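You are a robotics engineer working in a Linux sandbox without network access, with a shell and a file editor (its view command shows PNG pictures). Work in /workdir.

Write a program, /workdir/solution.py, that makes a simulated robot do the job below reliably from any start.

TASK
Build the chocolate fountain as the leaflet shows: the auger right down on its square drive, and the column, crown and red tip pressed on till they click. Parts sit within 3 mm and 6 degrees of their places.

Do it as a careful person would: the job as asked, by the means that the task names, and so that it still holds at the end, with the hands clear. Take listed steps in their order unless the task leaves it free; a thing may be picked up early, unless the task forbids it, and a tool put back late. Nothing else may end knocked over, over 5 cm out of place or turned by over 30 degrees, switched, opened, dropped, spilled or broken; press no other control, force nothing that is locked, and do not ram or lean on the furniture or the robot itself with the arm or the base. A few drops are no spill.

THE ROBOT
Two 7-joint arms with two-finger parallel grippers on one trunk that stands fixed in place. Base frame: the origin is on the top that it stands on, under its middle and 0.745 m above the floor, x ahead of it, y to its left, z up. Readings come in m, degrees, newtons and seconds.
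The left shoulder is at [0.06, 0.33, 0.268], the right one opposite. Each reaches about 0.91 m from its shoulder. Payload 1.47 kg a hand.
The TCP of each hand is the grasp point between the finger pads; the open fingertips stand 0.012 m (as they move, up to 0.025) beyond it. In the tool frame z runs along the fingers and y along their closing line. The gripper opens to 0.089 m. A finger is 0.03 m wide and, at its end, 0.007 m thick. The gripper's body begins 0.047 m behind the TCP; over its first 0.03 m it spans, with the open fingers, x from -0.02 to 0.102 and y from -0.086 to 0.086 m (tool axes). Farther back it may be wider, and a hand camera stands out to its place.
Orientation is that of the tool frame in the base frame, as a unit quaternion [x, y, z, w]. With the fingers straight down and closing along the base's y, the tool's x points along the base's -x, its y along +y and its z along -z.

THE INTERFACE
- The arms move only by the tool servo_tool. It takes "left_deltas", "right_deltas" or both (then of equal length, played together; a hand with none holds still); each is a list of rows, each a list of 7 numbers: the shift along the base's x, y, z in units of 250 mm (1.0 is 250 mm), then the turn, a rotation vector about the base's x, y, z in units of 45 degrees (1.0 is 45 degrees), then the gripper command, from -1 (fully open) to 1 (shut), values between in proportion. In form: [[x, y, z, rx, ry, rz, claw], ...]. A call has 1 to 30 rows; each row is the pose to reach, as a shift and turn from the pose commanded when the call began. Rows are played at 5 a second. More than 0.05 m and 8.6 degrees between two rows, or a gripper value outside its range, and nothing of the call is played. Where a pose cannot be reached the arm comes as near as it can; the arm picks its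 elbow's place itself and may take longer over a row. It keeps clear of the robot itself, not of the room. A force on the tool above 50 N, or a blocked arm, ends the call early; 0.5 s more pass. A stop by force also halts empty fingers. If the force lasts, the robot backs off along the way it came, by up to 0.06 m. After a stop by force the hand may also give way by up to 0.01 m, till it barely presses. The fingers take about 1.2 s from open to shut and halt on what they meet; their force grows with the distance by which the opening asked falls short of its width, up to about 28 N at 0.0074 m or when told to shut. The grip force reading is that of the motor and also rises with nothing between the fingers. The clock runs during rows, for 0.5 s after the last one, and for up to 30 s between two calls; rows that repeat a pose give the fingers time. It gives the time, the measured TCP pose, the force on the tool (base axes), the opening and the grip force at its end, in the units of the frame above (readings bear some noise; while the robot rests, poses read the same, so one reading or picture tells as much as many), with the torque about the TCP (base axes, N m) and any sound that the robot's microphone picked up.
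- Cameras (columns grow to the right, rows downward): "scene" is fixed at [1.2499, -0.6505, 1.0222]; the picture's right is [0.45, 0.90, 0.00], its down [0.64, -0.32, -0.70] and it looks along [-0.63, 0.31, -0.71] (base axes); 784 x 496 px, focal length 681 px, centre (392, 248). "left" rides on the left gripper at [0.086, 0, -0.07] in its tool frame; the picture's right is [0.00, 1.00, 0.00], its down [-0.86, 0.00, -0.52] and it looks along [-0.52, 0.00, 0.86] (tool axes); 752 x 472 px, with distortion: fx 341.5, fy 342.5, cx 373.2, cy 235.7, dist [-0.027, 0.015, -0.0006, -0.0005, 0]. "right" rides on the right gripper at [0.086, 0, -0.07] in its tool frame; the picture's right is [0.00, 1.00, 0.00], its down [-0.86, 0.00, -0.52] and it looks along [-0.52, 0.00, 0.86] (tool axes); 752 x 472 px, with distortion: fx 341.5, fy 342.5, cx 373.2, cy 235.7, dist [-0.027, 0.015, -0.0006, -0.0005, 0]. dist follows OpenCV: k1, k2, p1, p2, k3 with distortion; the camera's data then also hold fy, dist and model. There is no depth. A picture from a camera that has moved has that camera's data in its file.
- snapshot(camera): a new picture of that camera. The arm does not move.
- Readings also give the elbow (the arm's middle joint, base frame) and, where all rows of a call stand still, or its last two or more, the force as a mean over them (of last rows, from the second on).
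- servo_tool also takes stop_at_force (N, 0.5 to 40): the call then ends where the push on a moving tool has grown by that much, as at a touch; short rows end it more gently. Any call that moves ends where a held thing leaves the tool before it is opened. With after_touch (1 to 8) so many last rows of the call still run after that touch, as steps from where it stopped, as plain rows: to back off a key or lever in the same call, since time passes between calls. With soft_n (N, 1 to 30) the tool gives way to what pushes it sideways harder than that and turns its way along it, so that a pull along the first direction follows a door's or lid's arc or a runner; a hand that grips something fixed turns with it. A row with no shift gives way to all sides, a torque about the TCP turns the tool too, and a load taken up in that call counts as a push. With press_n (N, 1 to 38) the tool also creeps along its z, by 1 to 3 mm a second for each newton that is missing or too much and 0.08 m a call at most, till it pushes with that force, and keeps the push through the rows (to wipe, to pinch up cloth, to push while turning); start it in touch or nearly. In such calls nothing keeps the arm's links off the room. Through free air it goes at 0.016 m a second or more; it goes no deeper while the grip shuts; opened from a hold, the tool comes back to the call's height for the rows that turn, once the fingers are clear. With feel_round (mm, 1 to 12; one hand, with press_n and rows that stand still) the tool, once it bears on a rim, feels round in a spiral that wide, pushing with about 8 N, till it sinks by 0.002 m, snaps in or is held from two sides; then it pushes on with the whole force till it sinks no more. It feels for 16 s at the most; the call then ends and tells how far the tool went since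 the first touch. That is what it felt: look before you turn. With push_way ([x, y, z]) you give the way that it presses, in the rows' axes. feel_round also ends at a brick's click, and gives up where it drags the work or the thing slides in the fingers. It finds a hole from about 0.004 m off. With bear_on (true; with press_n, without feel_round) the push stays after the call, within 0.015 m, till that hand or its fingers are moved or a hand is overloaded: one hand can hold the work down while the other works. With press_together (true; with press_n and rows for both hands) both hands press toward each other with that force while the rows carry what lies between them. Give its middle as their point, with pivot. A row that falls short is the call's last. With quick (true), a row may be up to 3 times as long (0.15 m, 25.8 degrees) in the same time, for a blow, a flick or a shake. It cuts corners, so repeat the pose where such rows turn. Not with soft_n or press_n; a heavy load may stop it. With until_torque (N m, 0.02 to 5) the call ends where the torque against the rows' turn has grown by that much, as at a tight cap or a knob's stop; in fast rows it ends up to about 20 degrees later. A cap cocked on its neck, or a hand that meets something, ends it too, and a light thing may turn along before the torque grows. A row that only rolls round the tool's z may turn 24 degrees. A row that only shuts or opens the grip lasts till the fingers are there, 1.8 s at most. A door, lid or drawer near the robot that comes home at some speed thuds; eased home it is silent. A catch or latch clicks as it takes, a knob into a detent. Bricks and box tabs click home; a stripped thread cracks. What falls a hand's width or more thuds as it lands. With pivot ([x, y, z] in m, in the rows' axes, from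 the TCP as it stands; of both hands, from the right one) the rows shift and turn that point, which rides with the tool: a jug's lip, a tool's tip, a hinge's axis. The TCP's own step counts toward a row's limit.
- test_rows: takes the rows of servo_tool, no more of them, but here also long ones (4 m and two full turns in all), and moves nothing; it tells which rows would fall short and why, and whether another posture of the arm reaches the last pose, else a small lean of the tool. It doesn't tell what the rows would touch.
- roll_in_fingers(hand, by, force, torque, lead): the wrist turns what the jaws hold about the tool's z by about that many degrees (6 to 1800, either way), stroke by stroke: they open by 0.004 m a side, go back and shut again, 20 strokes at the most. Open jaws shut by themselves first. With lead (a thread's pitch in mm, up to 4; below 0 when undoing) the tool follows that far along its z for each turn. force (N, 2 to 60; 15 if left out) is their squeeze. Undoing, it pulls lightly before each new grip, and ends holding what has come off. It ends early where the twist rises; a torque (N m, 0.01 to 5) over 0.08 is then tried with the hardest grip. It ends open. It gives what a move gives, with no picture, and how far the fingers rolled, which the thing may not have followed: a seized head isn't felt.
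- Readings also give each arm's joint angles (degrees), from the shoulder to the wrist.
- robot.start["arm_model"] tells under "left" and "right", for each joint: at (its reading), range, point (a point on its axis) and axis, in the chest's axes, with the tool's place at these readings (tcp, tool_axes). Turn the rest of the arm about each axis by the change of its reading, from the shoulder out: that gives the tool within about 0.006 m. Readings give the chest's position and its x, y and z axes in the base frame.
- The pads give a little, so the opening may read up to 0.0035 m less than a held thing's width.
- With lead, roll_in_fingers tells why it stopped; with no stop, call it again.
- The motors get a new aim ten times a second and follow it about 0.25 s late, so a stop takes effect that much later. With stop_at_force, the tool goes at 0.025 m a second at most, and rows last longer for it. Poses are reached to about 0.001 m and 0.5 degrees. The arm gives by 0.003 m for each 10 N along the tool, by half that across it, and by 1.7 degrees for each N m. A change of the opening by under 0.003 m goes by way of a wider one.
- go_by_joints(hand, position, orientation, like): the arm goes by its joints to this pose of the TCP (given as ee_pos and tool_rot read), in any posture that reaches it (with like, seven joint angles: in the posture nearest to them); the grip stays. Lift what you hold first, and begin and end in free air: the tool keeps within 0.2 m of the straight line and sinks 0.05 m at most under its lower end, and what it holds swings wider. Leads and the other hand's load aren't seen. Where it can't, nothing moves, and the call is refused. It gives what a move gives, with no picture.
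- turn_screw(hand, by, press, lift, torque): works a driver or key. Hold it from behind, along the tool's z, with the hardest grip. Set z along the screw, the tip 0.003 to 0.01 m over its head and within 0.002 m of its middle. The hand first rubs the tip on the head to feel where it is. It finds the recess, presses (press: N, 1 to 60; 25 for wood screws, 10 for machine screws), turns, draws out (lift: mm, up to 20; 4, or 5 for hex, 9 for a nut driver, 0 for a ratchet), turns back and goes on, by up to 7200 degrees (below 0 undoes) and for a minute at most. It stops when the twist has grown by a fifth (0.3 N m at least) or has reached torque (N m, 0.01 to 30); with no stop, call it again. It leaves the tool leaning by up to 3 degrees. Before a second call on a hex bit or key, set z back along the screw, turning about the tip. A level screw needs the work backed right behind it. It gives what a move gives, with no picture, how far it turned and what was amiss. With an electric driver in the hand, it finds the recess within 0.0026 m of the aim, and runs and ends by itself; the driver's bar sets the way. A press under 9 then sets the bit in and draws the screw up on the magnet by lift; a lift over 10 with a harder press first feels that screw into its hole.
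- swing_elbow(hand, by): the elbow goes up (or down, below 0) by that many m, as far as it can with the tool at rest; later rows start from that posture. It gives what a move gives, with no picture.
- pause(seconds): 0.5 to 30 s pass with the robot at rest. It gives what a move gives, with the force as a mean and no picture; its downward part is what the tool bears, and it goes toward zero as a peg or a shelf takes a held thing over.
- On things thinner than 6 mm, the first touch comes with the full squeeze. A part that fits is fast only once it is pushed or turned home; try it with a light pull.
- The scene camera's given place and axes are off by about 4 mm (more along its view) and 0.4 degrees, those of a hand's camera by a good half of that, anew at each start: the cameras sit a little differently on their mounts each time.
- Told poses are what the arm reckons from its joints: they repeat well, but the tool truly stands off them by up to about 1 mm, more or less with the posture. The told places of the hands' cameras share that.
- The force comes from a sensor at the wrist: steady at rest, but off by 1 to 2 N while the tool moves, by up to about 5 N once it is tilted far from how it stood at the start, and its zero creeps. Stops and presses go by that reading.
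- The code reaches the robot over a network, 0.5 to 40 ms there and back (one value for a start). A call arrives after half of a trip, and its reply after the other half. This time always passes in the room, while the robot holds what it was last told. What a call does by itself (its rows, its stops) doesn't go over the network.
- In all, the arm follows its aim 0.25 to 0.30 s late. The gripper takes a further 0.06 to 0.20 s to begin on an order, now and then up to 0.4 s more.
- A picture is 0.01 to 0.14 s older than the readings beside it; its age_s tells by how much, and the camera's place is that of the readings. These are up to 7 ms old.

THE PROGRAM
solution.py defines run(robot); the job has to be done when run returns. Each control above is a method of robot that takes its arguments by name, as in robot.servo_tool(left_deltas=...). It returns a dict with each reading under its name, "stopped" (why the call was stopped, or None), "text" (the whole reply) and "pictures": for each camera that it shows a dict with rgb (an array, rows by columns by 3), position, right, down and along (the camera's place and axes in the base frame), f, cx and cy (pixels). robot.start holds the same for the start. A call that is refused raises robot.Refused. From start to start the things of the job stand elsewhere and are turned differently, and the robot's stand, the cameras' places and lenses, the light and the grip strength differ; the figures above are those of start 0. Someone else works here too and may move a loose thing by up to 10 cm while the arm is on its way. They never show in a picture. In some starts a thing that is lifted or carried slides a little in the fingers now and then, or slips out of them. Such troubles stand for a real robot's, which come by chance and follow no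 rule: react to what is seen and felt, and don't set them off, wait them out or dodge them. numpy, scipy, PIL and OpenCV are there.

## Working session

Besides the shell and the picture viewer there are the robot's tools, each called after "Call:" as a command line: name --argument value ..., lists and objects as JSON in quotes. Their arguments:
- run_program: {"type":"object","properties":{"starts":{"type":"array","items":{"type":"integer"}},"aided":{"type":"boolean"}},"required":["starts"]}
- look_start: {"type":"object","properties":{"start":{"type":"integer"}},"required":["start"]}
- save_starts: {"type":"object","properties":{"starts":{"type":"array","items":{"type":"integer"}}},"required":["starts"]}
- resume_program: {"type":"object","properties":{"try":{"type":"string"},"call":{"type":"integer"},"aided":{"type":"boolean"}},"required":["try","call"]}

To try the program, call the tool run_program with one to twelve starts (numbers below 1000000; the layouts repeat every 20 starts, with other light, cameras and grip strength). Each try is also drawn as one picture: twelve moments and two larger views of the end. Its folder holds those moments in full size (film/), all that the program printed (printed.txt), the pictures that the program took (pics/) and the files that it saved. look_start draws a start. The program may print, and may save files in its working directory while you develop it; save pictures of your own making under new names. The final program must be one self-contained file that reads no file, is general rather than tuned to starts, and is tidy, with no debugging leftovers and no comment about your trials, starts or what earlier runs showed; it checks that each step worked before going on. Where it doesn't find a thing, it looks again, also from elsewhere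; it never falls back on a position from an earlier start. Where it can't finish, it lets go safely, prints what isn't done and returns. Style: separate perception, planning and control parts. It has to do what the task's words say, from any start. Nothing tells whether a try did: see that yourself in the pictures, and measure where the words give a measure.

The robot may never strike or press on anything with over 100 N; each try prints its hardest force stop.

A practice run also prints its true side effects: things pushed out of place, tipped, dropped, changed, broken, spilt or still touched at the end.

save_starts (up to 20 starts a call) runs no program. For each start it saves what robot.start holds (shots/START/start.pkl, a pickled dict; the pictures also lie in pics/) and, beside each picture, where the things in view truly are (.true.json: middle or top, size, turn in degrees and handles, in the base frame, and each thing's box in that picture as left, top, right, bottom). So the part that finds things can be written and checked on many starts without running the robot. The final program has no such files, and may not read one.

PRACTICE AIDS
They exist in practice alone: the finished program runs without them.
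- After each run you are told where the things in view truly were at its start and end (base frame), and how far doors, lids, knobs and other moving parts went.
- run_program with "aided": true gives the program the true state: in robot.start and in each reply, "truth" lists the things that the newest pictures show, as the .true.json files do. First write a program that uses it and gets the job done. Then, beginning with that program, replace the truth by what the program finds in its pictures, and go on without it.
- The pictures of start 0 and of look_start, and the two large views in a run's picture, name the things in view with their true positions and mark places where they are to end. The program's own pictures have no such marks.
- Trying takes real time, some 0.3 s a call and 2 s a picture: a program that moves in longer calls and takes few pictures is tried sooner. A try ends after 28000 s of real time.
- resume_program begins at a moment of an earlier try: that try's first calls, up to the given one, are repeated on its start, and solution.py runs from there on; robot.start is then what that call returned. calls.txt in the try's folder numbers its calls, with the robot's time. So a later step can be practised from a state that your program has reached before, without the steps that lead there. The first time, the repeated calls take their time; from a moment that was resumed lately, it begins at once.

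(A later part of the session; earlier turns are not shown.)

View /workdir/tmp/m0.png

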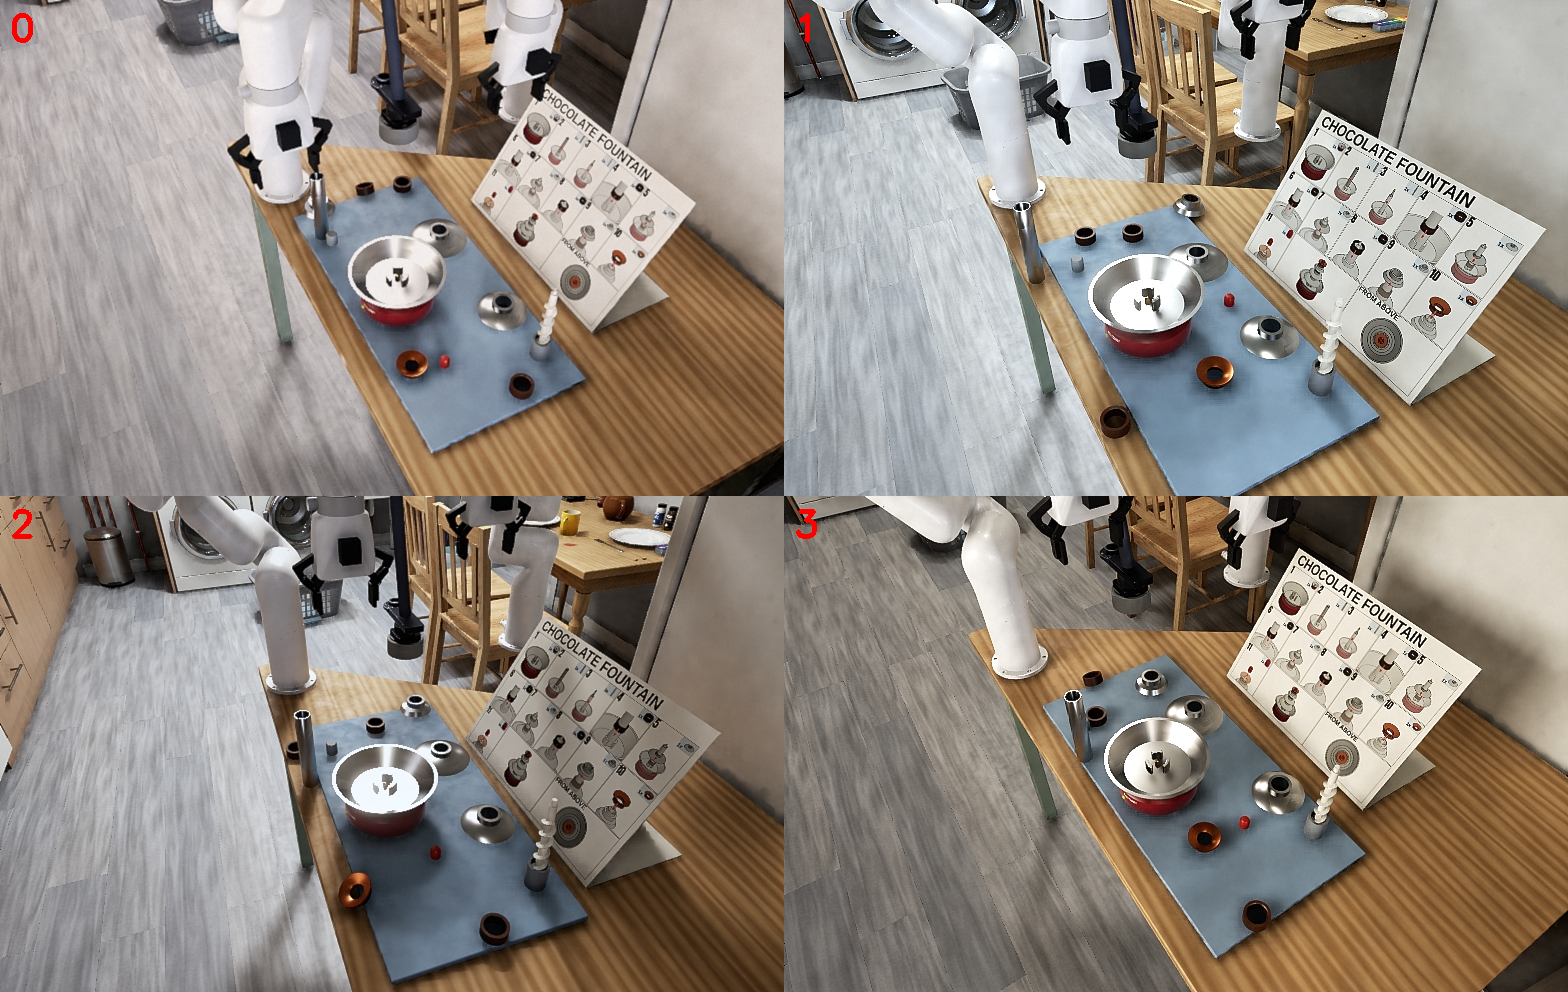

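View /workdir/tmp/m8.png

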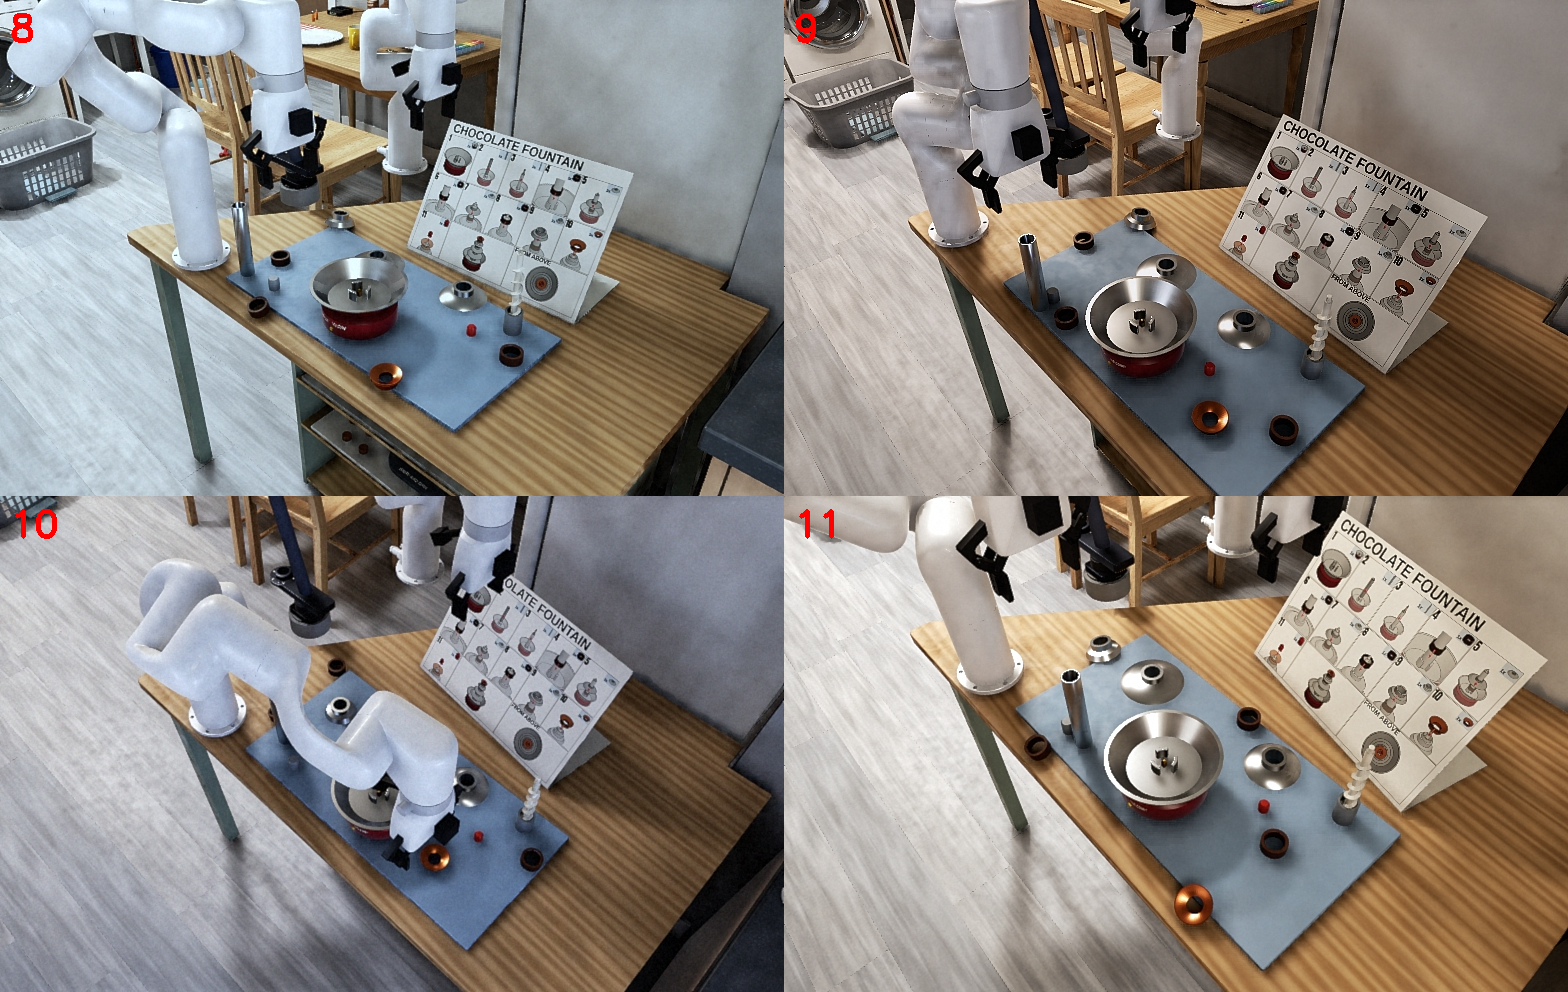

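```bash
cd /workdir; mkdir -p dev; cat > dev/lib0.py <<'E'
import numpy as np, cv2, pickle, time
from scipy.spatial.transform import Rotation as Rot, Slerp
DOWN = Rot.from_quat([0,1,0,0])
CAM_P=np.array([0.086,0,-0.07])
def rz(d): return Rot.from_euler('z',d,degrees=True)
def ry(d): return Rot.from_euler('y',d,degrees=True)
def rx(d): return Rot.from_euler('x',d,degrees=True)
def tool(yaw=0,pitch=0):
    # yaw: heading of the camera's view; pitch: fingers lean toward that heading
    return rz(yaw)*ry(-pitch)*DOWN
class Arm:
    def __init__(s,robot,hand):
        s.robot=robot; s.h=hand; s.r=robot.start; s.sync(); s.claw=-1
        w=s.r[hand+'_grip_width']; s.claw=-1 if w>0.085 else 1
    def sync(s):
        s.p=np.array(s.r[s.h+'_ee_pos']); s.R=Rot.from_quat(s.r[s.h+'_tool_rot'])
    @property
    def pos(s): return np.array(s.r[s.h+'_ee_pos'])
    @property
    def rot(s): return Rot.from_quat(s.r[s.h+'_tool_rot'])
    @property
    def force(s): return np.array(s.r[s.h+'_force'])
    @property
    def width(s): return s.r[s.h+'_grip_width']
    def rows(s,poses):
        return [list(map(float,list((p-s.p)/0.25)+list((R*s.R.inv()).as_rotvec()/np.radians(45))+[c])) for p,R,c in poses]
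    def play(s,poses,**kw):
        for i in range(0,len(poses),30):
            ch=poses[i:i+30]
            s.r=s.robot.servo_tool(**{s.h+'_deltas':s.rows(ch)},**kw)
            s.p,s.R,s.claw=ch[-1]
            if s.r['stopped'] or kw:
                s.sync()
                if s.r['stopped']: break
        return s.r
    def move(s,p=None,R=None,claw=None,step=0.04,astep=7,hold=0,**kw):
        p=s.p if p is None else np.array(p,float); R=s.R if R is None else R; claw=s.claw if claw is None else claw
        rv=(R*s.R.inv()).as_rotvec()
        n=max(1,int(np.ceil(max(np.linalg.norm(p-s.p)/step,np.degrees(np.linalg.norm(rv))/astep))))
        poses=[(s.p+(p-s.p)*k/n,Rot.from_rotvec(rv*k/n)*s.R,claw) for k in range(1,n+1)]
        poses+=[poses[-1]]*hold
        return s.play(poses,**kw)
    def grip(s,w=None):
        c=1 if w is None else 1-2*w/0.0887
        return s.move(claw=max(-1,min(1,c)))
    def cam_to(s,c,R,**kw):
        return s.move(np.array(c)-R.apply(CAM_P),R,**kw)
    def look_at(s,target,dist,R,**kw):
        along=R.apply([-0.517,0,0.856])
        return s.cam_to(np.array(target)-along*dist,R,**kw)
    def snap(s,name=None,cam=None):
        cam=cam or s.h
        r=s.robot.snapshot(camera=cam); pic=r['pictures'][cam]
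        if name: pickle.dump((pic,{k:v for k,v in r.items() if k!='pictures'}),open(name+'.pkl','wb'))
        return pic
    def say(s,tag=''):
        r=s.r;h=s.h
        print(tag,'t',r['time_s'],'pos',r[h+'_ee_pos'],'err mm',np.round((s.pos-s.p)*1e3,1),'aerr %.2f'%np.degrees((s.rot*s.R.inv()).magnitude()),'F',r[h+'_force'],'T',r[h+'_torque'],'w',r[h+'_grip_width'],r[h+'_gripper_force'],'q',r[h+'_joint angles'],'STOP',r['stopped'],{k:v for k,v in r.items() if not k.startswith(('left','right','chest')) and k not in('text','pictures','time_s','stopped','truth','arm_model')})
E
cat dev/lib0.py > solution.py; cat >> solution.py <<'E'
def run(robot):
    a=Arm(robot,'right'); l=Arm(robot,'left')
    t=time.time()
    l.move([0.25,0.35,0.42]); l.say('left'); print(l.r['text']); print(l.r.keys(), l.r['pictures'].keys())
    a.move([0.45,-0.2,0.36]); a.say()
    R=tool(90,20)
    c=np.array([0.51,0.105,0.14])
    a.look_at(c,0.36,R,hold=2); a.say(); a.snap('leaf0')
    for dx in(-0.14,0,0.14):
        for u in (0.05,-0.05):
            a.look_at(c+[dx,0.5*u,0.85*u+0.03],0.22,R,hold=2); a.say(); a.snap()
    a.move([0.45,-0.2,0.36],tool(0)); a.say()
    a.look_at([0.49,-0.255,0.06],0.2,tool(0),hold=2); a.say(); a.snap('base0')
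    a.look_at([0.49,-0.255,0.06],0.2,tool(0,-31),hold=2); a.say(); a.snap('base1')
    a.move([0.45,-0.2,0.36],tool(0)); a.say()
    a.look_at([0.72,-0.085,0.15],0.22,tool(0,20),hold=2); a.say(); a.snap('auger0')
    a.look_at([0.65,-0.28,0.02],0.18,tool(0,0),hold=2); a.say(); a.snap('crown0')
    print(time.time()-t)
E
```

```text
(no output)
```

Call:
run_program --starts '[0]' --aided true

```text
start 0: the program ran to its end; ended at 33 s after 26 calls; force stops 0; side effects: none; picture: runs/003_start0/film.png
truly, at the start (base frame, m): white auger middle [0.72, -0.085, 0.099], turned 0.0 degrees; brown spacer middle [0.199, -0.093, 0.019], turned 35.0 degrees; large fountain tier middle [0.38, -0.1, 0.023], turned 0.0 degrees; brown spacer middle [0.172, -0.174, 0.016], turned 14.0 degrees; medium fountain tier middle [0.605, -0.089, 0.023], turned -80.0 degrees; brown spacer middle [0.767, -0.156, 0.019], turned -120.0 degrees; small fountain tier middle [0.181, -0.29, 0.023], turned -130.0 degrees; fountain column middle [0.262, -0.316, 0.091], turned -94.0 degrees; copper crown middle [0.645, -0.305, 0.019], turned 0.0 degrees; red auger tip middle [0.663, -0.248, 0.02], turned 118.0 degrees; chocolate fountain leaflet middle [0.51, 0.128, 0.133], turned 1.0 degrees; chocolate fountain base middle [0.49, -0.255, 0.052], turned 0.0 degrees; blue party board middle [0.49, -0.195, 0.028], turned 0.0 degrees
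truly, at the end (base frame, m): white auger middle [0.72, -0.085, 0.099], turned 0.0 degrees; large fountain tier middle [0.38, -0.1, 0.023], turned 0.0 degrees; brown spacer middle [0.172, -0.174, 0.016], turned 14.0 degrees; medium fountain tier middle [0.605, -0.089, 0.023], turned -80.0 degrees; brown spacer middle [0.767, -0.156, 0.019], turned -120.0 degrees; small fountain tier middle [0.181, -0.29, 0.023], turned -130.0 degrees; fountain column middle [0.262, -0.316, 0.091], turned -94.0 degrees; copper crown middle [0.645, -0.305, 0.019], turned 0.0 degrees; red auger tip middle [0.663, -0.248, 0.02], turned 118.0 degrees; chocolate fountain base middle [0.49, -0.255, 0.052], turned 0.0 degrees; blue party board middle [0.49, -0.195, 0.028], turned 0.0 degrees; fridge door middle [0.311, 0.726, 0.517], turned to 0.0 degrees (shut 0.0, open 112.0); chocolate fountain leaflet middle [0.51, 0.128, 0.133], turned 1.0 degrees
truly, parts that move: fridge door turns from 0 (shut) to 112 (open) degrees: 0 at the start, 0 to 0 on the way, 0 at the end
58.4, -30.7, 57.7, 107.1, 25.5, 90.6, 175.5] STOP None {}
 t 7.9 pos [0.5103, -0.0706, 0.3299] err mm [ 0.3 -0.1  0.3] aerr 0.12 F [0.1, -0.4, -0.3] T [0.07, 0.01, 0.01] w 0.0887 0.1 q [-45.0, 2.4, 68.5, 102.9, 17.3, 69.1, 108.2] STOP None {}
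 t 9.9 pos [0.3696, 0.0634, 0.314] err mm [-0.4 -0.1 -0.2] aerr 0.12 F [0.2, 0.0, -0.6] T [0.04, 0.03, 0.02] w 0.0887 0.0 q [-31.4, -22.3, 66.9, 113.8, 40.0, 67.6, 112.9] STOP None {}
 t 11.5 pos [0.37, 0.0129, 0.2292] err mm [ 0.  -0.6  0. ] aerr 0.18 F [0.0, -0.1, -0.4] T [0.03, -0.01, 0.01] w 0.0887 0.0 q [-28.2, -24.5, 63.7, 129.9, 46.4, 58.1, 101.2] STOP None {}
 t 13.5 pos [0.5098, 0.0632, 0.3145] err mm [-0.2 -0.3  0.3] aerr 0.18 F [0.1, 0.2, -0.4] T [0.0, 0.01, 0.01] w 0.0887 0.1 q [-93.0, -27.2, 112.8, 87.8, 44.7, 76.2, 104.8] STOP None {}
 t 15.1 pos [0.51, 0.0131, 0.2294] err mm [ 0.  -0.4  0.2] aerr 0.18 F [0.0, 0.0, -0.2] T [0.0, 0.0, 0.01] w 0.0887 0.1 q [-90.2, -24.6, 112.0, 104.9, 46.4, 64.2, 94.9] STOP None {}
 t 17.2 pos [0.6497, 0.063, 0.3138] err mm [-0.3 -0.5 -0.4] aerr 0.22 F [-0.1, 0.1, -0.6] T [0.01, -0.02, 0.01] w 0.0887 0.1 q [-142.9, -58.6, 130.3, 23.5, 61.5, 97.9, 112.8] STOP None {}
 t 18.9 pos [0.6496, 0.0137, 0.229] err mm [-0.4  0.2 -0.2] aerr 0.23 F [0.1, -0.2, -0.6] T [0.06, 0.01, 0.02] w 0.0887 0.0 q [-124.4, -49.9, 122.1, 65.2, 60.8, 83.0, 92.9] STOP None {}
 t 22.2 pos [0.4495, -0.1996, 0.3602] err mm [-0.5  0.4  0.2] aerr 0.26 F [-0.2, 0.5, -0.3] T [-0.06, -0.02, 0.0] w 0.0887 0.0 q [-71.4, -43.9, 59.3, 106.1, 37.2, 98.0, 165.2] STOP None {}
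 t 24.4 pos [0.4721, -0.2551, 0.161] err mm [-0.5 -0.1 -0.2] aerr 0.26 F [-0.1, 0.4, -0.3] T [-0.05, -0.02, 0.01] w 0.0887 0.0 q [-79.9, -45.0, 79.5, 130.1, 48.2, 69.3, 153.6] STOP None {}
 t 26.4 pos [0.5274, -0.2547, 0.1557] err mm [ 0.2  0.3 -0. ] aerr 0.39 F [-0.6, 0.2, 0.0] T [-0.02, -0.08, 0.01] w 0.0887 0.0 q [-128.0, -52.1, 111.8, 84.1, 38.6, 106.1, 160.4] STOP None {}
 t 28.2 pos [0.4496, -0.1996, 0.3604] err mm [-0.4  0.4  0.4] aerr 0.28 F [-0.2, 0.3, 0.1] T [-0.04, -0.04, 0.0] w 0.0887 0.1 q [-71.3, -43.7, 59.4, 106.0, 37.1, 97.9, 165.4] STOP None {}
 t 30.5 pos [0.6536, -0.085, 0.2512] err mm [ 0.1  0.  -0.5] aerr 0.24 F [-0.2, 0.1, -0.3] T [-0.01, -0.05, 0.0] w 0.0887 0.0 q [-98.9, -55.0, 94.1, 90.0, 57.2, 66.9, 173.1] STOP None {}
 t 32.9 pos [0.6426, -0.2803, 0.104] err mm [-0.3 -0.3 -0.1] aerr 0.11 F [0.1, 0.0, 0.0] T [0.0, 0.02, 0.0] w 0.0887 0.0 q [-123.5, -58.4, 106.9, 94.1, 58.3, 73.4, 151.9] STOP None {}
58.22526502609253
```

```bash
cd /workdir; ls -R runs/003_start0; head -40 runs/003_start0/printed.txt; cat runs/003_start0/calls.txt | head -30
```

```text
runs/003_start0:
auger0.pkl
base0.pkl
base1.pkl
calls.txt
crown0.pkl
film
film.png
leaf0.pkl
pics
printed.txt
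solution.py

runs/003_start0/film:
00_0s.png
01_8s.png
02_8s.png
03_13s.png
04_13s.png
05_19s.png
06_19s.png
07_24s.png
08_24s.png
09_31s.png
10_31s.png
11_33s.png

runs/003_start0/pics:
000_left.json
000_left.png
000_right.json
000_right.png
000_scene.json
000_scene.png
005_right.json
005_right.png
007_right.json
007_right.png
009_right.json
009_right.png
012_right.json
012_right.png
014_right.json
014_right.png
016_right.json
016_right.png
019_right.json
019_right.png
023_right.json
023_right.png
025_right.json
025_right.png
029_right.json
029_right.png
031_right.json
031_right.png
left t 2.4 pos [0.2496, 0.351, 0.4195] err mm [-0.4  1.  -0.5] aerr 0.41 F [-0.1, 0.2, 0.3] T [-0.03, -0.01, 0.0] w 0.0887 0.1 q [35.1, -55.3, -16.4, 123.2, -14.1, 110.2, -159.4] STOP None {}
time_s: 2.4
left_ee_pos: [0.2496, 0.351, 0.4195]
left_tool_rot: [0.0, 1.0, -0.003, 0.002]
left_force: [-0.1, 0.2, 0.3]
left_torque: [-0.03, -0.01, 0.0]
left_grip_width: 0.0887
left_gripper_force: 0.1
left_joint angles: [35.1, -55.3, -16.4, 123.2, -14.1, 110.2, -159.4]
left_elbow: [-0.1048, 0.4641, 0.476]
right_ee_pos: [0.3863, -0.4094, 0.3095]
right_tool_rot: [-0.001, 1.0, 0.0, -0.001]
right_force: [-0.1, 0.1, 0.1]
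right_torque: [-0.03, -0.03, 0.0]
right_grip_width: 0.0887
right_gripper_force: 0.0
right_joint angles: [-47.0, -31.7, 25.7, 129.5, 13.4, 80.0, 152.9]
right_elbow: [-0.001, -0.231, 0.5421]
left joints allow a turn about the tool's z of: [110.0, -360.0]
chest position: [0.0, 0.0001, 0.2682]
chest axes: [[1.0, 0.0, 0.0], [0.0, 1.0, 0.0], [0.0, 0.0, 1.0]]
dict_keys(['stopped', 'text', 'time_s', 'left_ee_pos', 'left_tool_rot', 'left_force', 'left_torque', 'left_grip_width', 'left_gripper_force', 'left_joint angles', 'left_elbow', 'right_ee_pos', 'right_tool_rot', 'right_force', 'right_torque', 'right_grip_width', 'right_gripper_force', 'right_joint angles', 'right_elbow', "left joints allow a turn about the tool's z of", 'chest position', 'chest axes', 'truth', 'pictures']) dict_keys([])
 t 4.2 pos [0.4504, -0.1995, 0.3597] err mm [ 0.4  0.5 -0.3] aerr 0.20 F [0.0, 0.2, -0.2] T [-0.02, 0.0, 0.01] w 0.0887 0.0 q [-58.4, -30.7, 57.7, 107.1, 25.5, 90.6, 175.5] STOP None {}
 t 7.9 pos [0.5103, -0.0706, 0.3299] err mm [ 0.3 -0.1  0.3] aerr 0.12 F [0.1, -0.4, -0.3] T [0.07, 0.01, 0.01] w 0.0887 0.1 q [-45.0, 2.4, 68.5, 102.9, 17.3, 69.1, 108.2] STOP None {}
 t 9.9 pos [0.3696, 0.0634, 0.314] err mm [-0.4 -0.1 -0.2] aerr 0.12 F [0.2, 0.0, -0.6] T [0.04, 0.03, 0.02] w 0.0887 0.0 q [-31.4, -22.3, 66.9, 113.8, 40.0, 67.6, 112.9] STOP None {}
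 t 11.5 pos [0.37, 0.0129, 0.2292] err mm [ 0.  -0.6  0. ] aerr 0.18 F [0.0, -0.1, -0.4] T [0.03, -0.01, 0.01] w 0.0887 0.0 q [-28.2, -24.5, 63.7, 129.9, 46.4, 58.1, 101.2] STOP None {}
 t 13.5 pos [0.5098, 0.0632, 0.3145] err mm [-0.2 -0.3  0.3] aerr 0.18 F [0.1, 0.2, -0.4] T [0.0, 0.01, 0.01] w 0.0887 0.1 q [-93.0, -27.2, 112.8, 87.8, 44.7, 76.2, 104.8] STOP None {}
 t 15.1 pos [0.51, 0.0131, 0.2294] err mm [ 0.  -0.4  0.2] aerr 0.18 F [0.0, 0.0, -0.2] T [0.0, 0.0, 0.01] w 0.0887 0.1 q [-90.2, -24.6, 112.0, 104.9, 46.4, 64.2, 94.9] STOP None {}
 t 17.2 pos [0.6497, 0.063, 0.3138] err mm [-0.3 -0.5 -0.4] aerr 0.22 F [-0.1, 0.1, -0.6] T [0.01, -0.02, 0.01] w 0.0887 0.1 q [-142.9, -58.6, 130.3, 23.5, 61.5, 97.9, 112.8] STOP None {}
 t 18.9 pos [0.6496, 0.0137, 0.229] err mm [-0.4  0.2 -0.2] aerr 0.23 F [0.1, -0.2, -0.6] T [0.06, 0.01, 0.02] w 0.0887 0.0 q [-124.4, -49.9, 122.1, 65.2, 60.8, 83.0, 92.9] STOP None {}
 t 22.2 pos [0.4495, -0.1996, 0.3602] err mm [-0.5  0.4  0.2] aerr 0.26 F [-0.2, 0.5, -0.3] T [-0.06, -0.02, 0.0] w 0.0887 0.0 q [-71.4, -43.9, 59.3, 106.1, 37.2, 98.0, 165.2] STOP None {}
 t 24.4 pos [0.4721, -0.2551, 0.161] err mm [-0.5 -0.1 -0.2] aerr 0.26 F [-0.1, 0.4, -0.3] T [-0.05, -0.02, 0.01] w 0.0887 0.0 q [-79.9, -45.0, 79.5, 130.1, 48.2, 69.3, 153.6] STOP None {}
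 t 26.4 pos [0.5274, -0.2547, 0.1557] err mm [ 0.2  0.3 -0. ] aerr 0.39 F [-0.6, 0.2, 0.0] T [-0.02, -0.08, 0.01] w 0.0887 0.0 q [-128.0, -52.1, 111.8, 84.1, 38.6, 106.1, 160.4] STOP None {}
 t 28.2 pos [0.4496, -0.1996, 0.3604] err mm [-0.4  0.4  0.4] aerr 0.28 F [-0.2, 0.3, 0.1] T [-0.04, -0.04, 0.0] w 0.0887 0.1 q [-71.3, -43.7, 59.4, 106.0, 37.1, 97.9, 165.4] STOP None {}
 t 30.5 pos [0.6536, -0.085, 0.2512] err mm [ 0.1  0.  -0.5] aerr 0.24 F [-0.2, 0.1, -0.3] T [-0.01, -0.05, 0.0] w 0.0887 0.0 q [-98.9, -55.0, 94.1, 90.0, 57.2, 66.9, 173.1] STOP None {}
 t 32.9 pos [0.6426, -0.2803, 0.104] err mm [-0.3 -0.3 -0.1] aerr 0.11 F [0.1, 0.0, 0.0] T [0.0, 0.02, 0.0] w 0.0887 0.0 q [-123.5, -58.4, 106.9, 94.1, 58.3, 73.4, 151.9] STOP None {}
58.22526502609253
1 2.4 s servo_tool
2 4.2 s servo_tool
3 7.9 s servo_tool
4 8.0 s snapshot
5 9.9 s servo_tool
6 9.9 s snapshot
7 11.5 s servo_tool
8 11.5 s snapshot
9 13.5 s servo_tool
10 13.5 s snapshot
11 15.1 s servo_tool
12 15.1 s snapshot
13 17.2 s servo_tool
14 17.2 s snapshot
15 18.9 s servo_tool
16 18.9 s snapshot
17 22.2 s servo_tool
18 24.4 s servo_tool
19 24.4 s snapshot
20 26.4 s servo_tool
21 26.4 s snapshot
22 28.2 s servo_tool
23 30.5 s servo_tool
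24 30.5 s snapshot
25 32.9 s servo_tool
26 32.9 s snapshot
```

```bash
cd /workdir; python3 -c "
import cv2,numpy as np
L=lambda n:cv2.imread(f'runs/003_start0/pics/{n:03d}_right.png')[::-1,::-1]
cv2.imwrite('tmp/a.png',cv2.resize(L(5),None,fx=2,fy=2,interpolation=cv2.INTER_CUBIC))
cv2.imwrite('tmp/b.png',np.vstack([np.hstack([L(7),L(12)]),np.hstack([L(9),L(14)]),np.hstack([L(16),L(19)])]))
"
```

```text
(no output)
```

View /workdir/tmp/a.png

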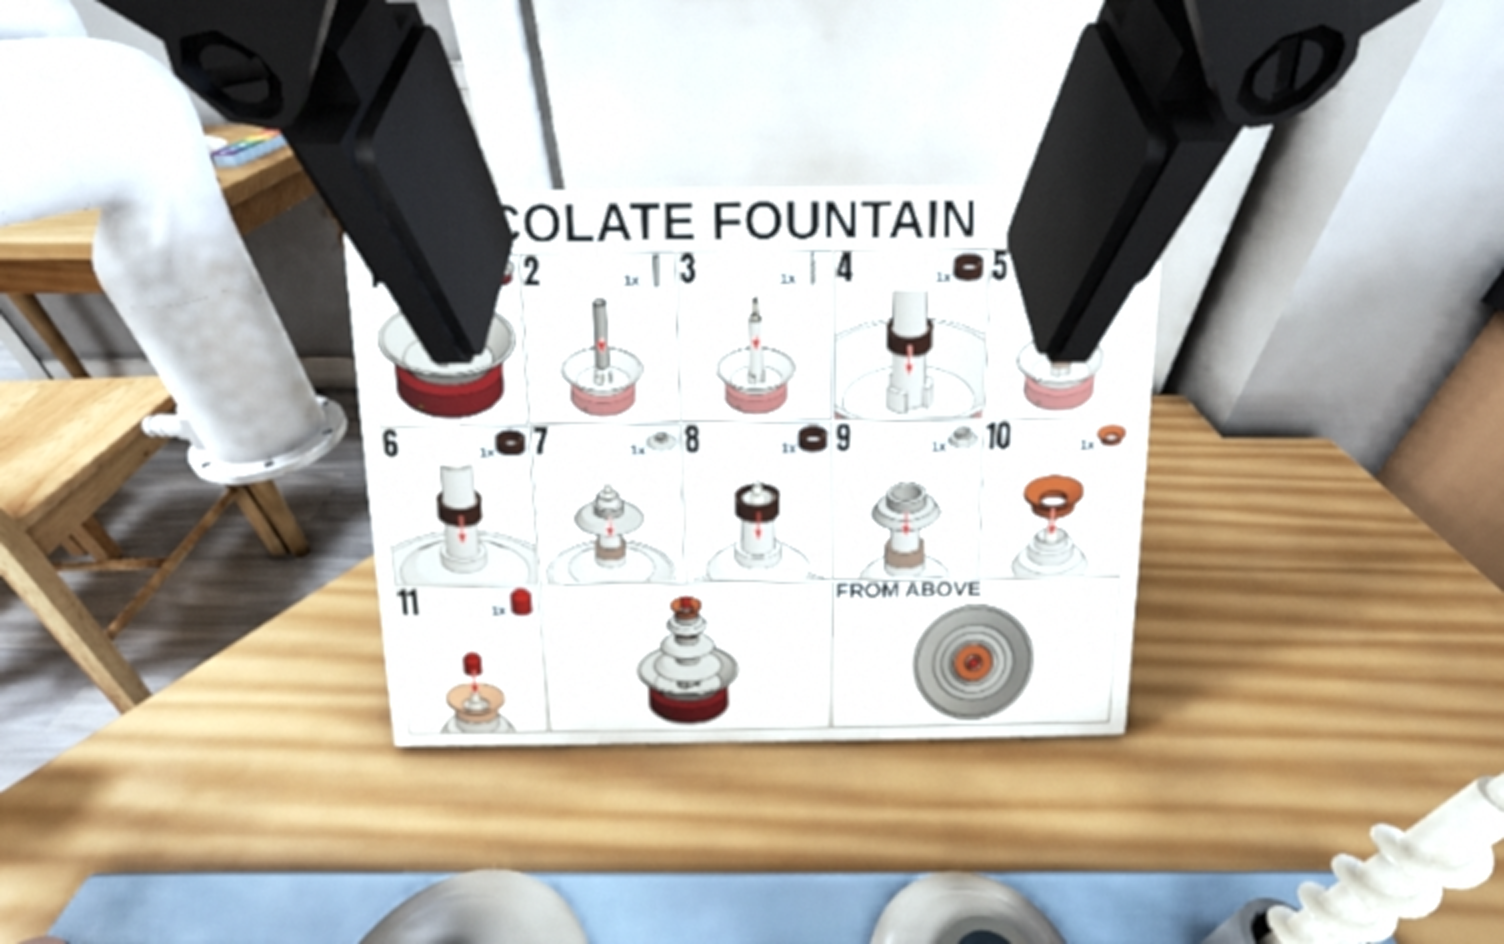

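View /workdir/tmp/b.png

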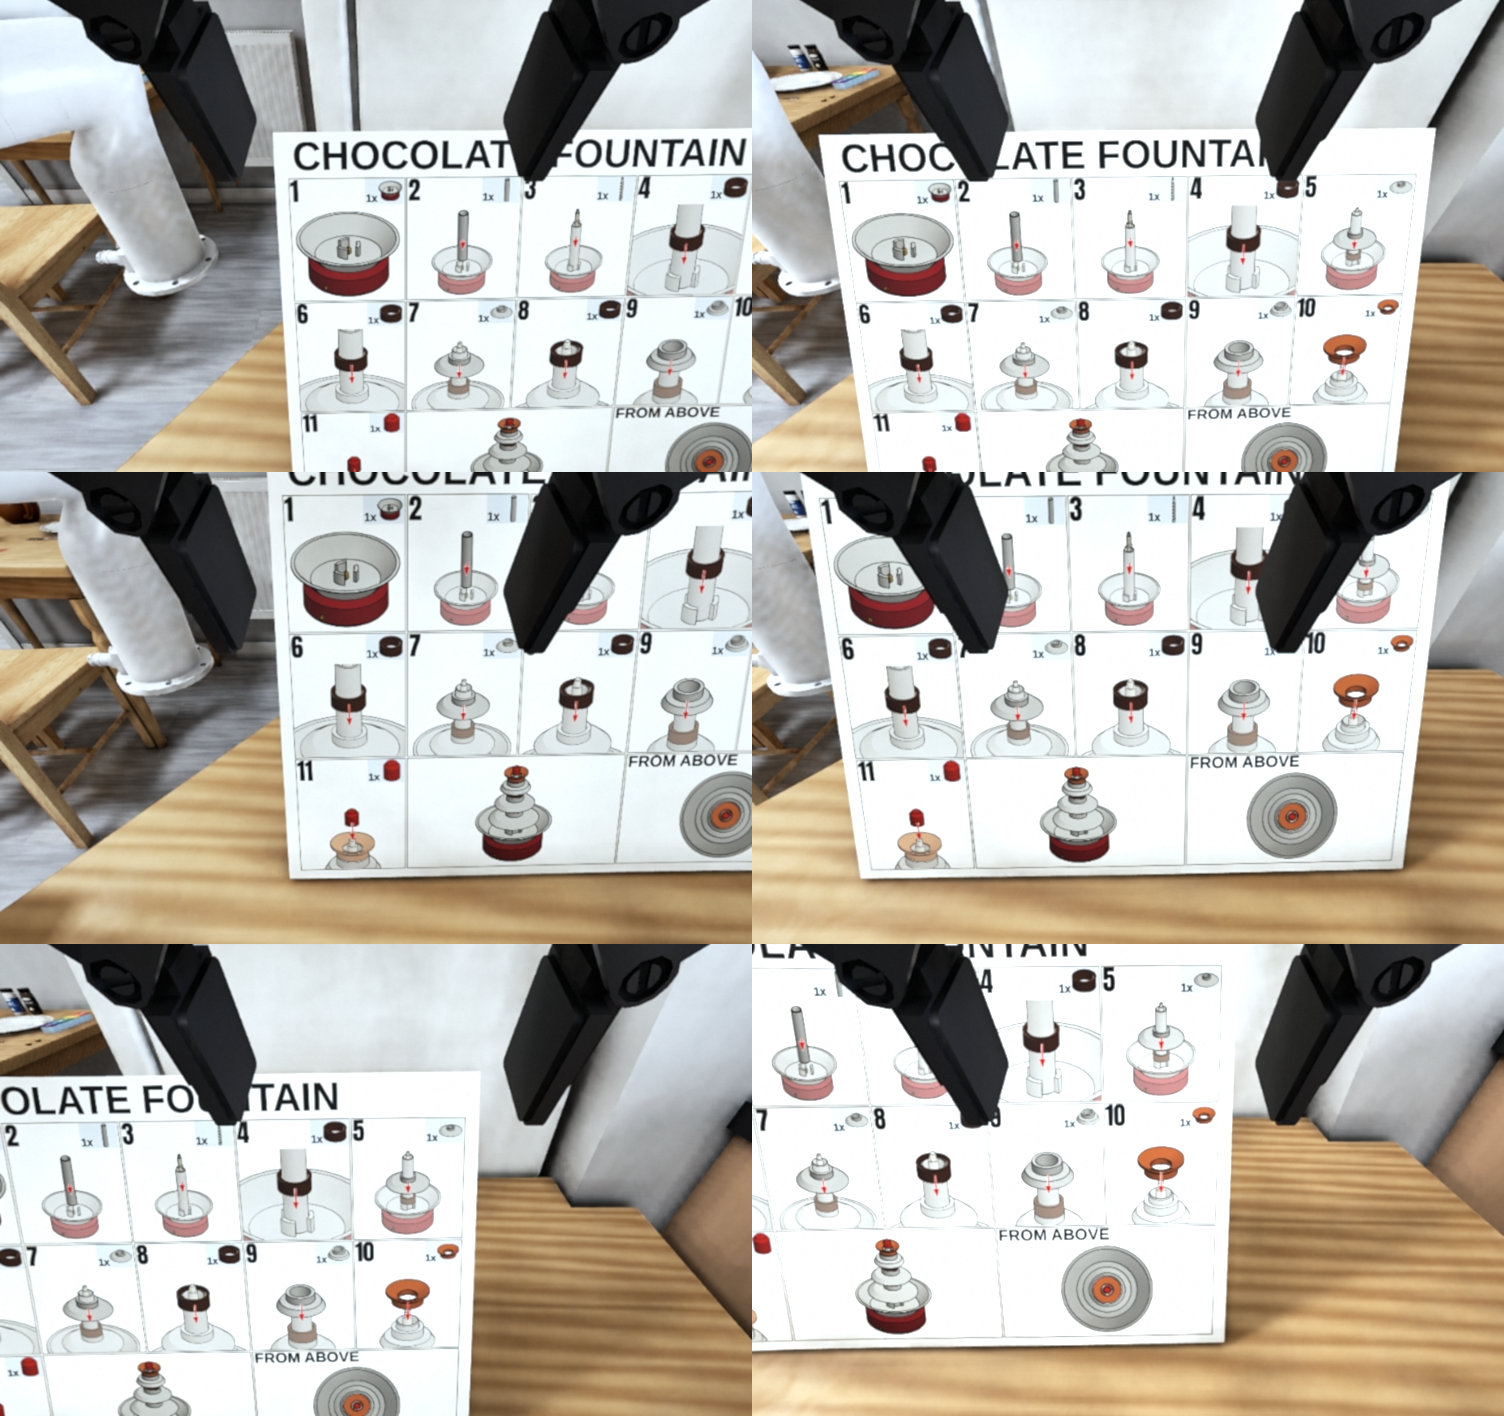

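```bash
cd /workdir; python3 -c "
import cv2,numpy as np
L=lambda n:cv2.imread(f'runs/003_start0/pics/{n:03d}_right.png')[::-1,::-1]
cv2.imwrite('tmp/b.png',np.vstack([np.hstack([L(23),L(25)]),np.hstack([L(29),L(31)])]))
Z=lambda im,x,y,w,h,f:cv2.resize(im[y:y+h,x:x+w],None,fx=f,fy=f,interpolation=cv2.INTER_CUBIC)
cv2.imwrite('tmp/a.png',np.hstack([Z(L(23),310,160,140,140,5),Z(L(25),310,160,140,140,5)]))
"
```

```text
(no output)
```

View /workdir/tmp/b.png

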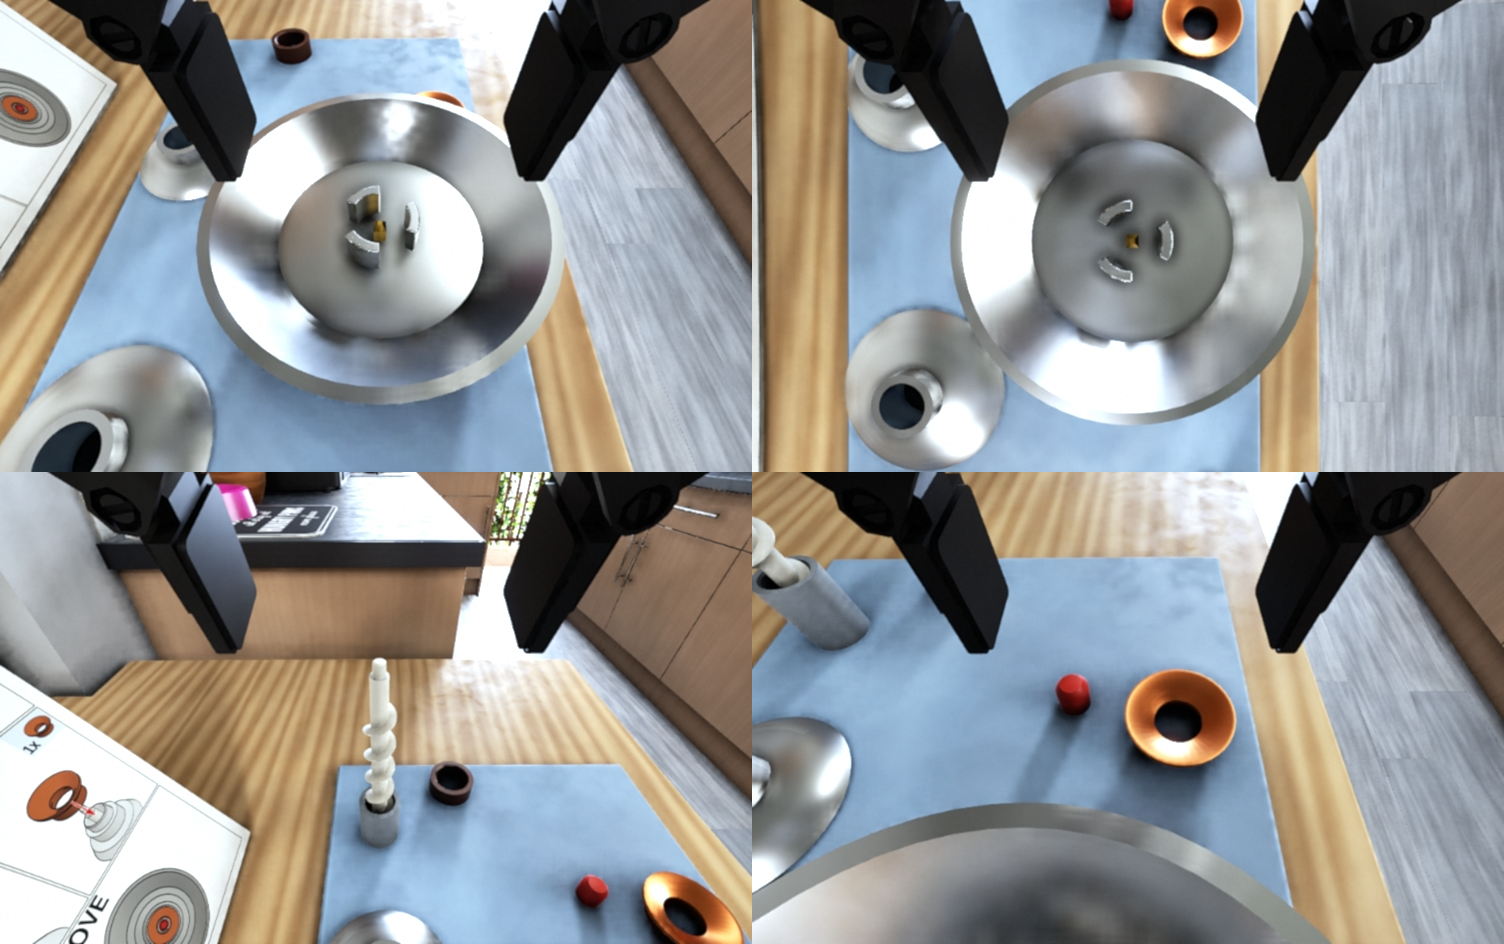

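View /workdir/tmp/a.png

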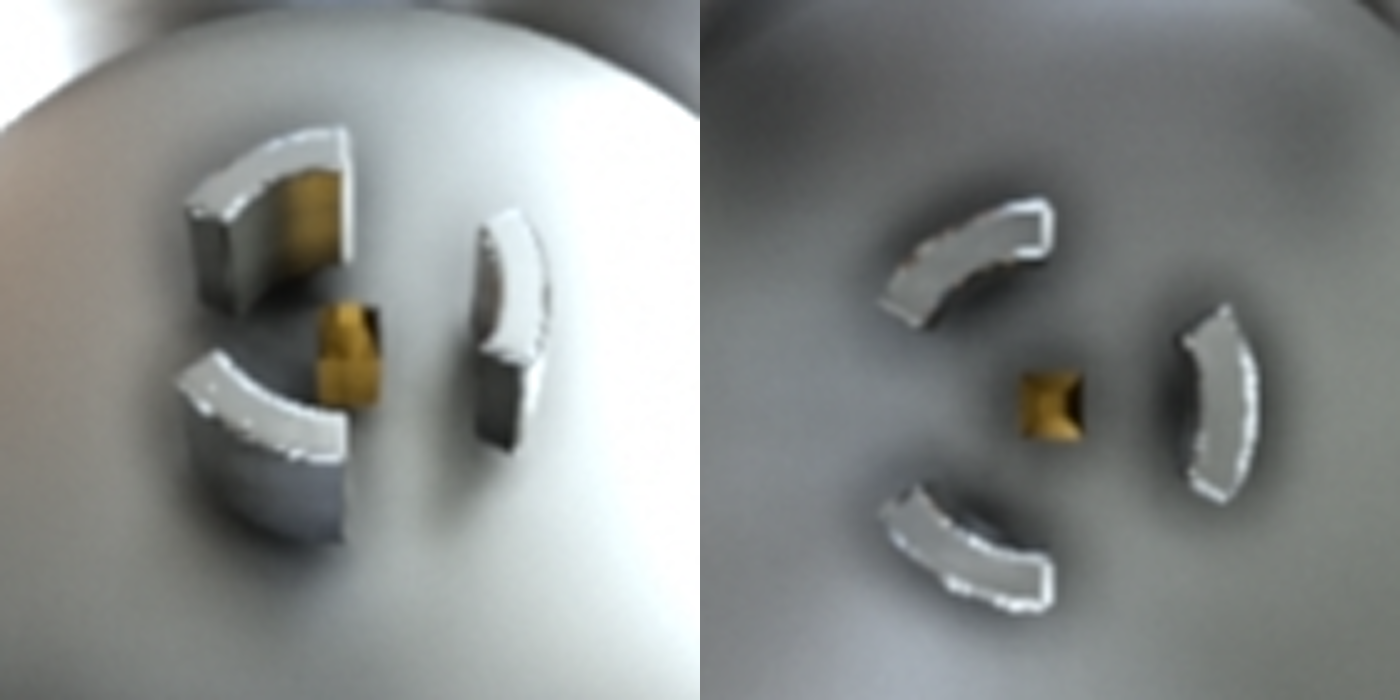

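```bash
cd /workdir; cat > tmp/cam.py <<'E'
import pickle,numpy as np,cv2
from scipy.spatial.transform import Rotation as Rot
np.set_printoptions(precision=4,suppress=True,linewidth=200)
crops=[]
for s in range(20):
    d=pickle.load(open(f'shots/{s}/start.pkl','rb'))
    h='right'
    p=d['pictures'][h]; R=Rot.from_quat(d[h+'_tool_rot']); 
    C=np.array([p['right'],p['down'],p['along']]).T
    N=np.array([[0,1,0],[-.856,0,-.517],[-.517,0,.856]]).T
    print(s,R.inv().apply(p['position']-np.array(d[h+'_ee_pos'])),np.degrees((Rot.from_matrix(N).inv()*R.inv()*Rot.from_matrix(C)).as_rotvec()),p['f'],p['fy'],p['cx'],p['cy'],p['dist'],p['rgb'].shape,p['age_s'])
    im=p['rgb'][:,:,::-1]
    crops.append(cv2.resize(np.hstack([im[275:335,195:260],im[275:335,490:555]]),None,fx=3,fy=3,interpolation=cv2.INTER_NEAREST))
cv2.imwrite('tmp/a.png',np.vstack([np.hstack(crops[i:i+4]) for i in range(0,20,4)]))
for n in ['leaf0','base0','base1','auger0','crown0']:
    p,d=pickle.load(open(f'runs/003_start0/{n}.pkl','rb'))
    R=Rot.from_quat(d[h+'_tool_rot']); C=np.array([p['right'],p['down'],p['along']]).T
    print(n,R.inv().apply(p['position']-np.array(d[h+'_ee_pos'])),np.degrees((Rot.from_matrix(N).inv()*R.inv()*Rot.from_matrix(C)).as_rotvec()),d[h+'_tool_rot'])
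print(d.keys()); print(d['truth'][:2])
E
python3 tmp/cam.py
```

```text
0 [ 0.0843  0.0002 -0.069 ] [-0.0015 -0.1119  0.0337] 341.5 342.5 373.2 235.7 [-0.027   0.015  -0.0006 -0.0005  0.    ] (472, 752, 3) 0.029
1 [ 0.0852 -0.0009 -0.0694] [-0.0668 -0.0281  0.0232] 341.5 342.5 373.2 235.7 [-0.027   0.015  -0.0006 -0.0005  0.    ] (472, 752, 3) 0.112
2 [ 0.0855  0.0014 -0.0693] [-0.0254  0.0396  0.0454] 341.5 342.5 373.2 235.7 [-0.027   0.015  -0.0006 -0.0005  0.    ] (472, 752, 3) 0.034
3 [ 0.0857 -0.0014 -0.0692] [ 0.0191  0.0606 -0.0018] 341.5 342.5 373.2 235.7 [-0.027   0.015  -0.0006 -0.0005  0.    ] (472, 752, 3) 0.03
4 [ 0.0863  0.001  -0.0693] [-0.054   0.0464  0.0873] 341.5 342.5 373.2 235.7 [-0.027   0.015  -0.0006 -0.0005  0.    ] (472, 752, 3) 0.044
5 [ 0.086  -0.0007 -0.0694] [-0.0462 -0.0629  0.0181] 341.5 342.5 373.2 235.7 [-0.027   0.015  -0.0006 -0.0005  0.    ] (472, 752, 3) 0.093
6 [ 0.0865  0.0009 -0.0693] [-0.0731  0.0622 -0.0408] 341.5 342.5 373.2 235.7 [-0.027   0.015  -0.0006 -0.0005  0.    ] (472, 752, 3) 0.095
7 [ 0.086   0.0013 -0.0691] [0.0733 0.0324 0.0054] 341.5 342.5 373.2 235.7 [-0.027   0.015  -0.0006 -0.0005  0.    ] (472, 752, 3) 0.117
8 [ 0.0843  0.0006 -0.0692] [-0.      0.0019  0.0165] 341.5 342.5 373.2 235.7 [-0.027   0.015  -0.0006 -0.0005  0.    ] (472, 752, 3) 0.077
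9 [ 0.0842 -0.0004 -0.0689] [-0.0049 -0.0141 -0.0141] 341.5 342.5 373.2 235.7 [-0.027   0.015  -0.0006 -0.0005  0.    ] (472, 752, 3) 0.037
10 [ 0.0848 -0.0002 -0.0693] [ 0.054   0.0102 -0.016 ] 341.5 342.5 373.2 235.7 [-0.027   0.015  -0.0006 -0.0005  0.    ] (472, 752, 3) 0.039
11 [ 0.087   0.0009 -0.0686] [-0.0157  0.0364 -0.0056] 341.5 342.5 373.2 235.7 [-0.027   0.015  -0.0006 -0.0005  0.    ] (472, 752, 3) 0.039
12 [ 0.0864 -0.0013 -0.0694] [-0.0079 -0.0606 -0.0683] 341.5 342.5 373.2 235.7 [-0.027   0.015  -0.0006 -0.0005  0.    ] (472, 752, 3) 0.049
13 [ 0.0856  0.0016 -0.069 ] [-0.0494 -0.0057  0.0197] 341.5 342.5 373.2 235.7 [-0.027   0.015  -0.0006 -0.0005  0.    ] (472, 752, 3) 0.098
14 [ 0.0867  0.0007 -0.0693] [ 0.1195  0.0307 -0.0527] 341.5 342.5 373.2 235.7 [-0.027   0.015  -0.0006 -0.0005  0.    ] (472, 752, 3) 0.044
15 [ 0.0864  0.0014 -0.0689] [-0.0285  0.0239 -0.0857] 341.5 342.5 373.2 235.7 [-0.027   0.015  -0.0006 -0.0005  0.    ] (472, 752, 3) 0.031
16 [ 0.0854  0.0014 -0.0691] [-0.0619  0.0005  0.0189] 341.5 342.5 373.2 235.7 [-0.027   0.015  -0.0006 -0.0005  0.    ] (472, 752, 3) 0.024
17 [ 0.0849 -0.0009 -0.0692] [ 0.035  -0.0916 -0.0399] 341.5 342.5 373.2 235.7 [-0.027   0.015  -0.0006 -0.0005  0.    ] (472, 752, 3) 0.046
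18 [ 0.0845 -0.0011 -0.0692] [-0.0683  0.053   0.1643] 341.5 342.5 373.2 235.7 [-0.027   0.015  -0.0006 -0.0005  0.    ] (472, 752, 3) 0.088
19 [ 0.0841 -0.     -0.0694] [-0.0351  0.0081 -0.0638] 341.5 342.5 373.2 235.7 [-0.027   0.015  -0.0006 -0.0005  0.    ] (472, 752, 3) 0.088Traceback (most recent call last):
  File "/workdir/tmp/cam.py", line 17, in <module>
    R=Rot.from_quat(d[h+'_tool_rot']); C=np.array([p['right'],p['down'],p['along']]).T
                    ~^^^^^^^^^^^^^^^
KeyError: 'right_tool_rot'
```

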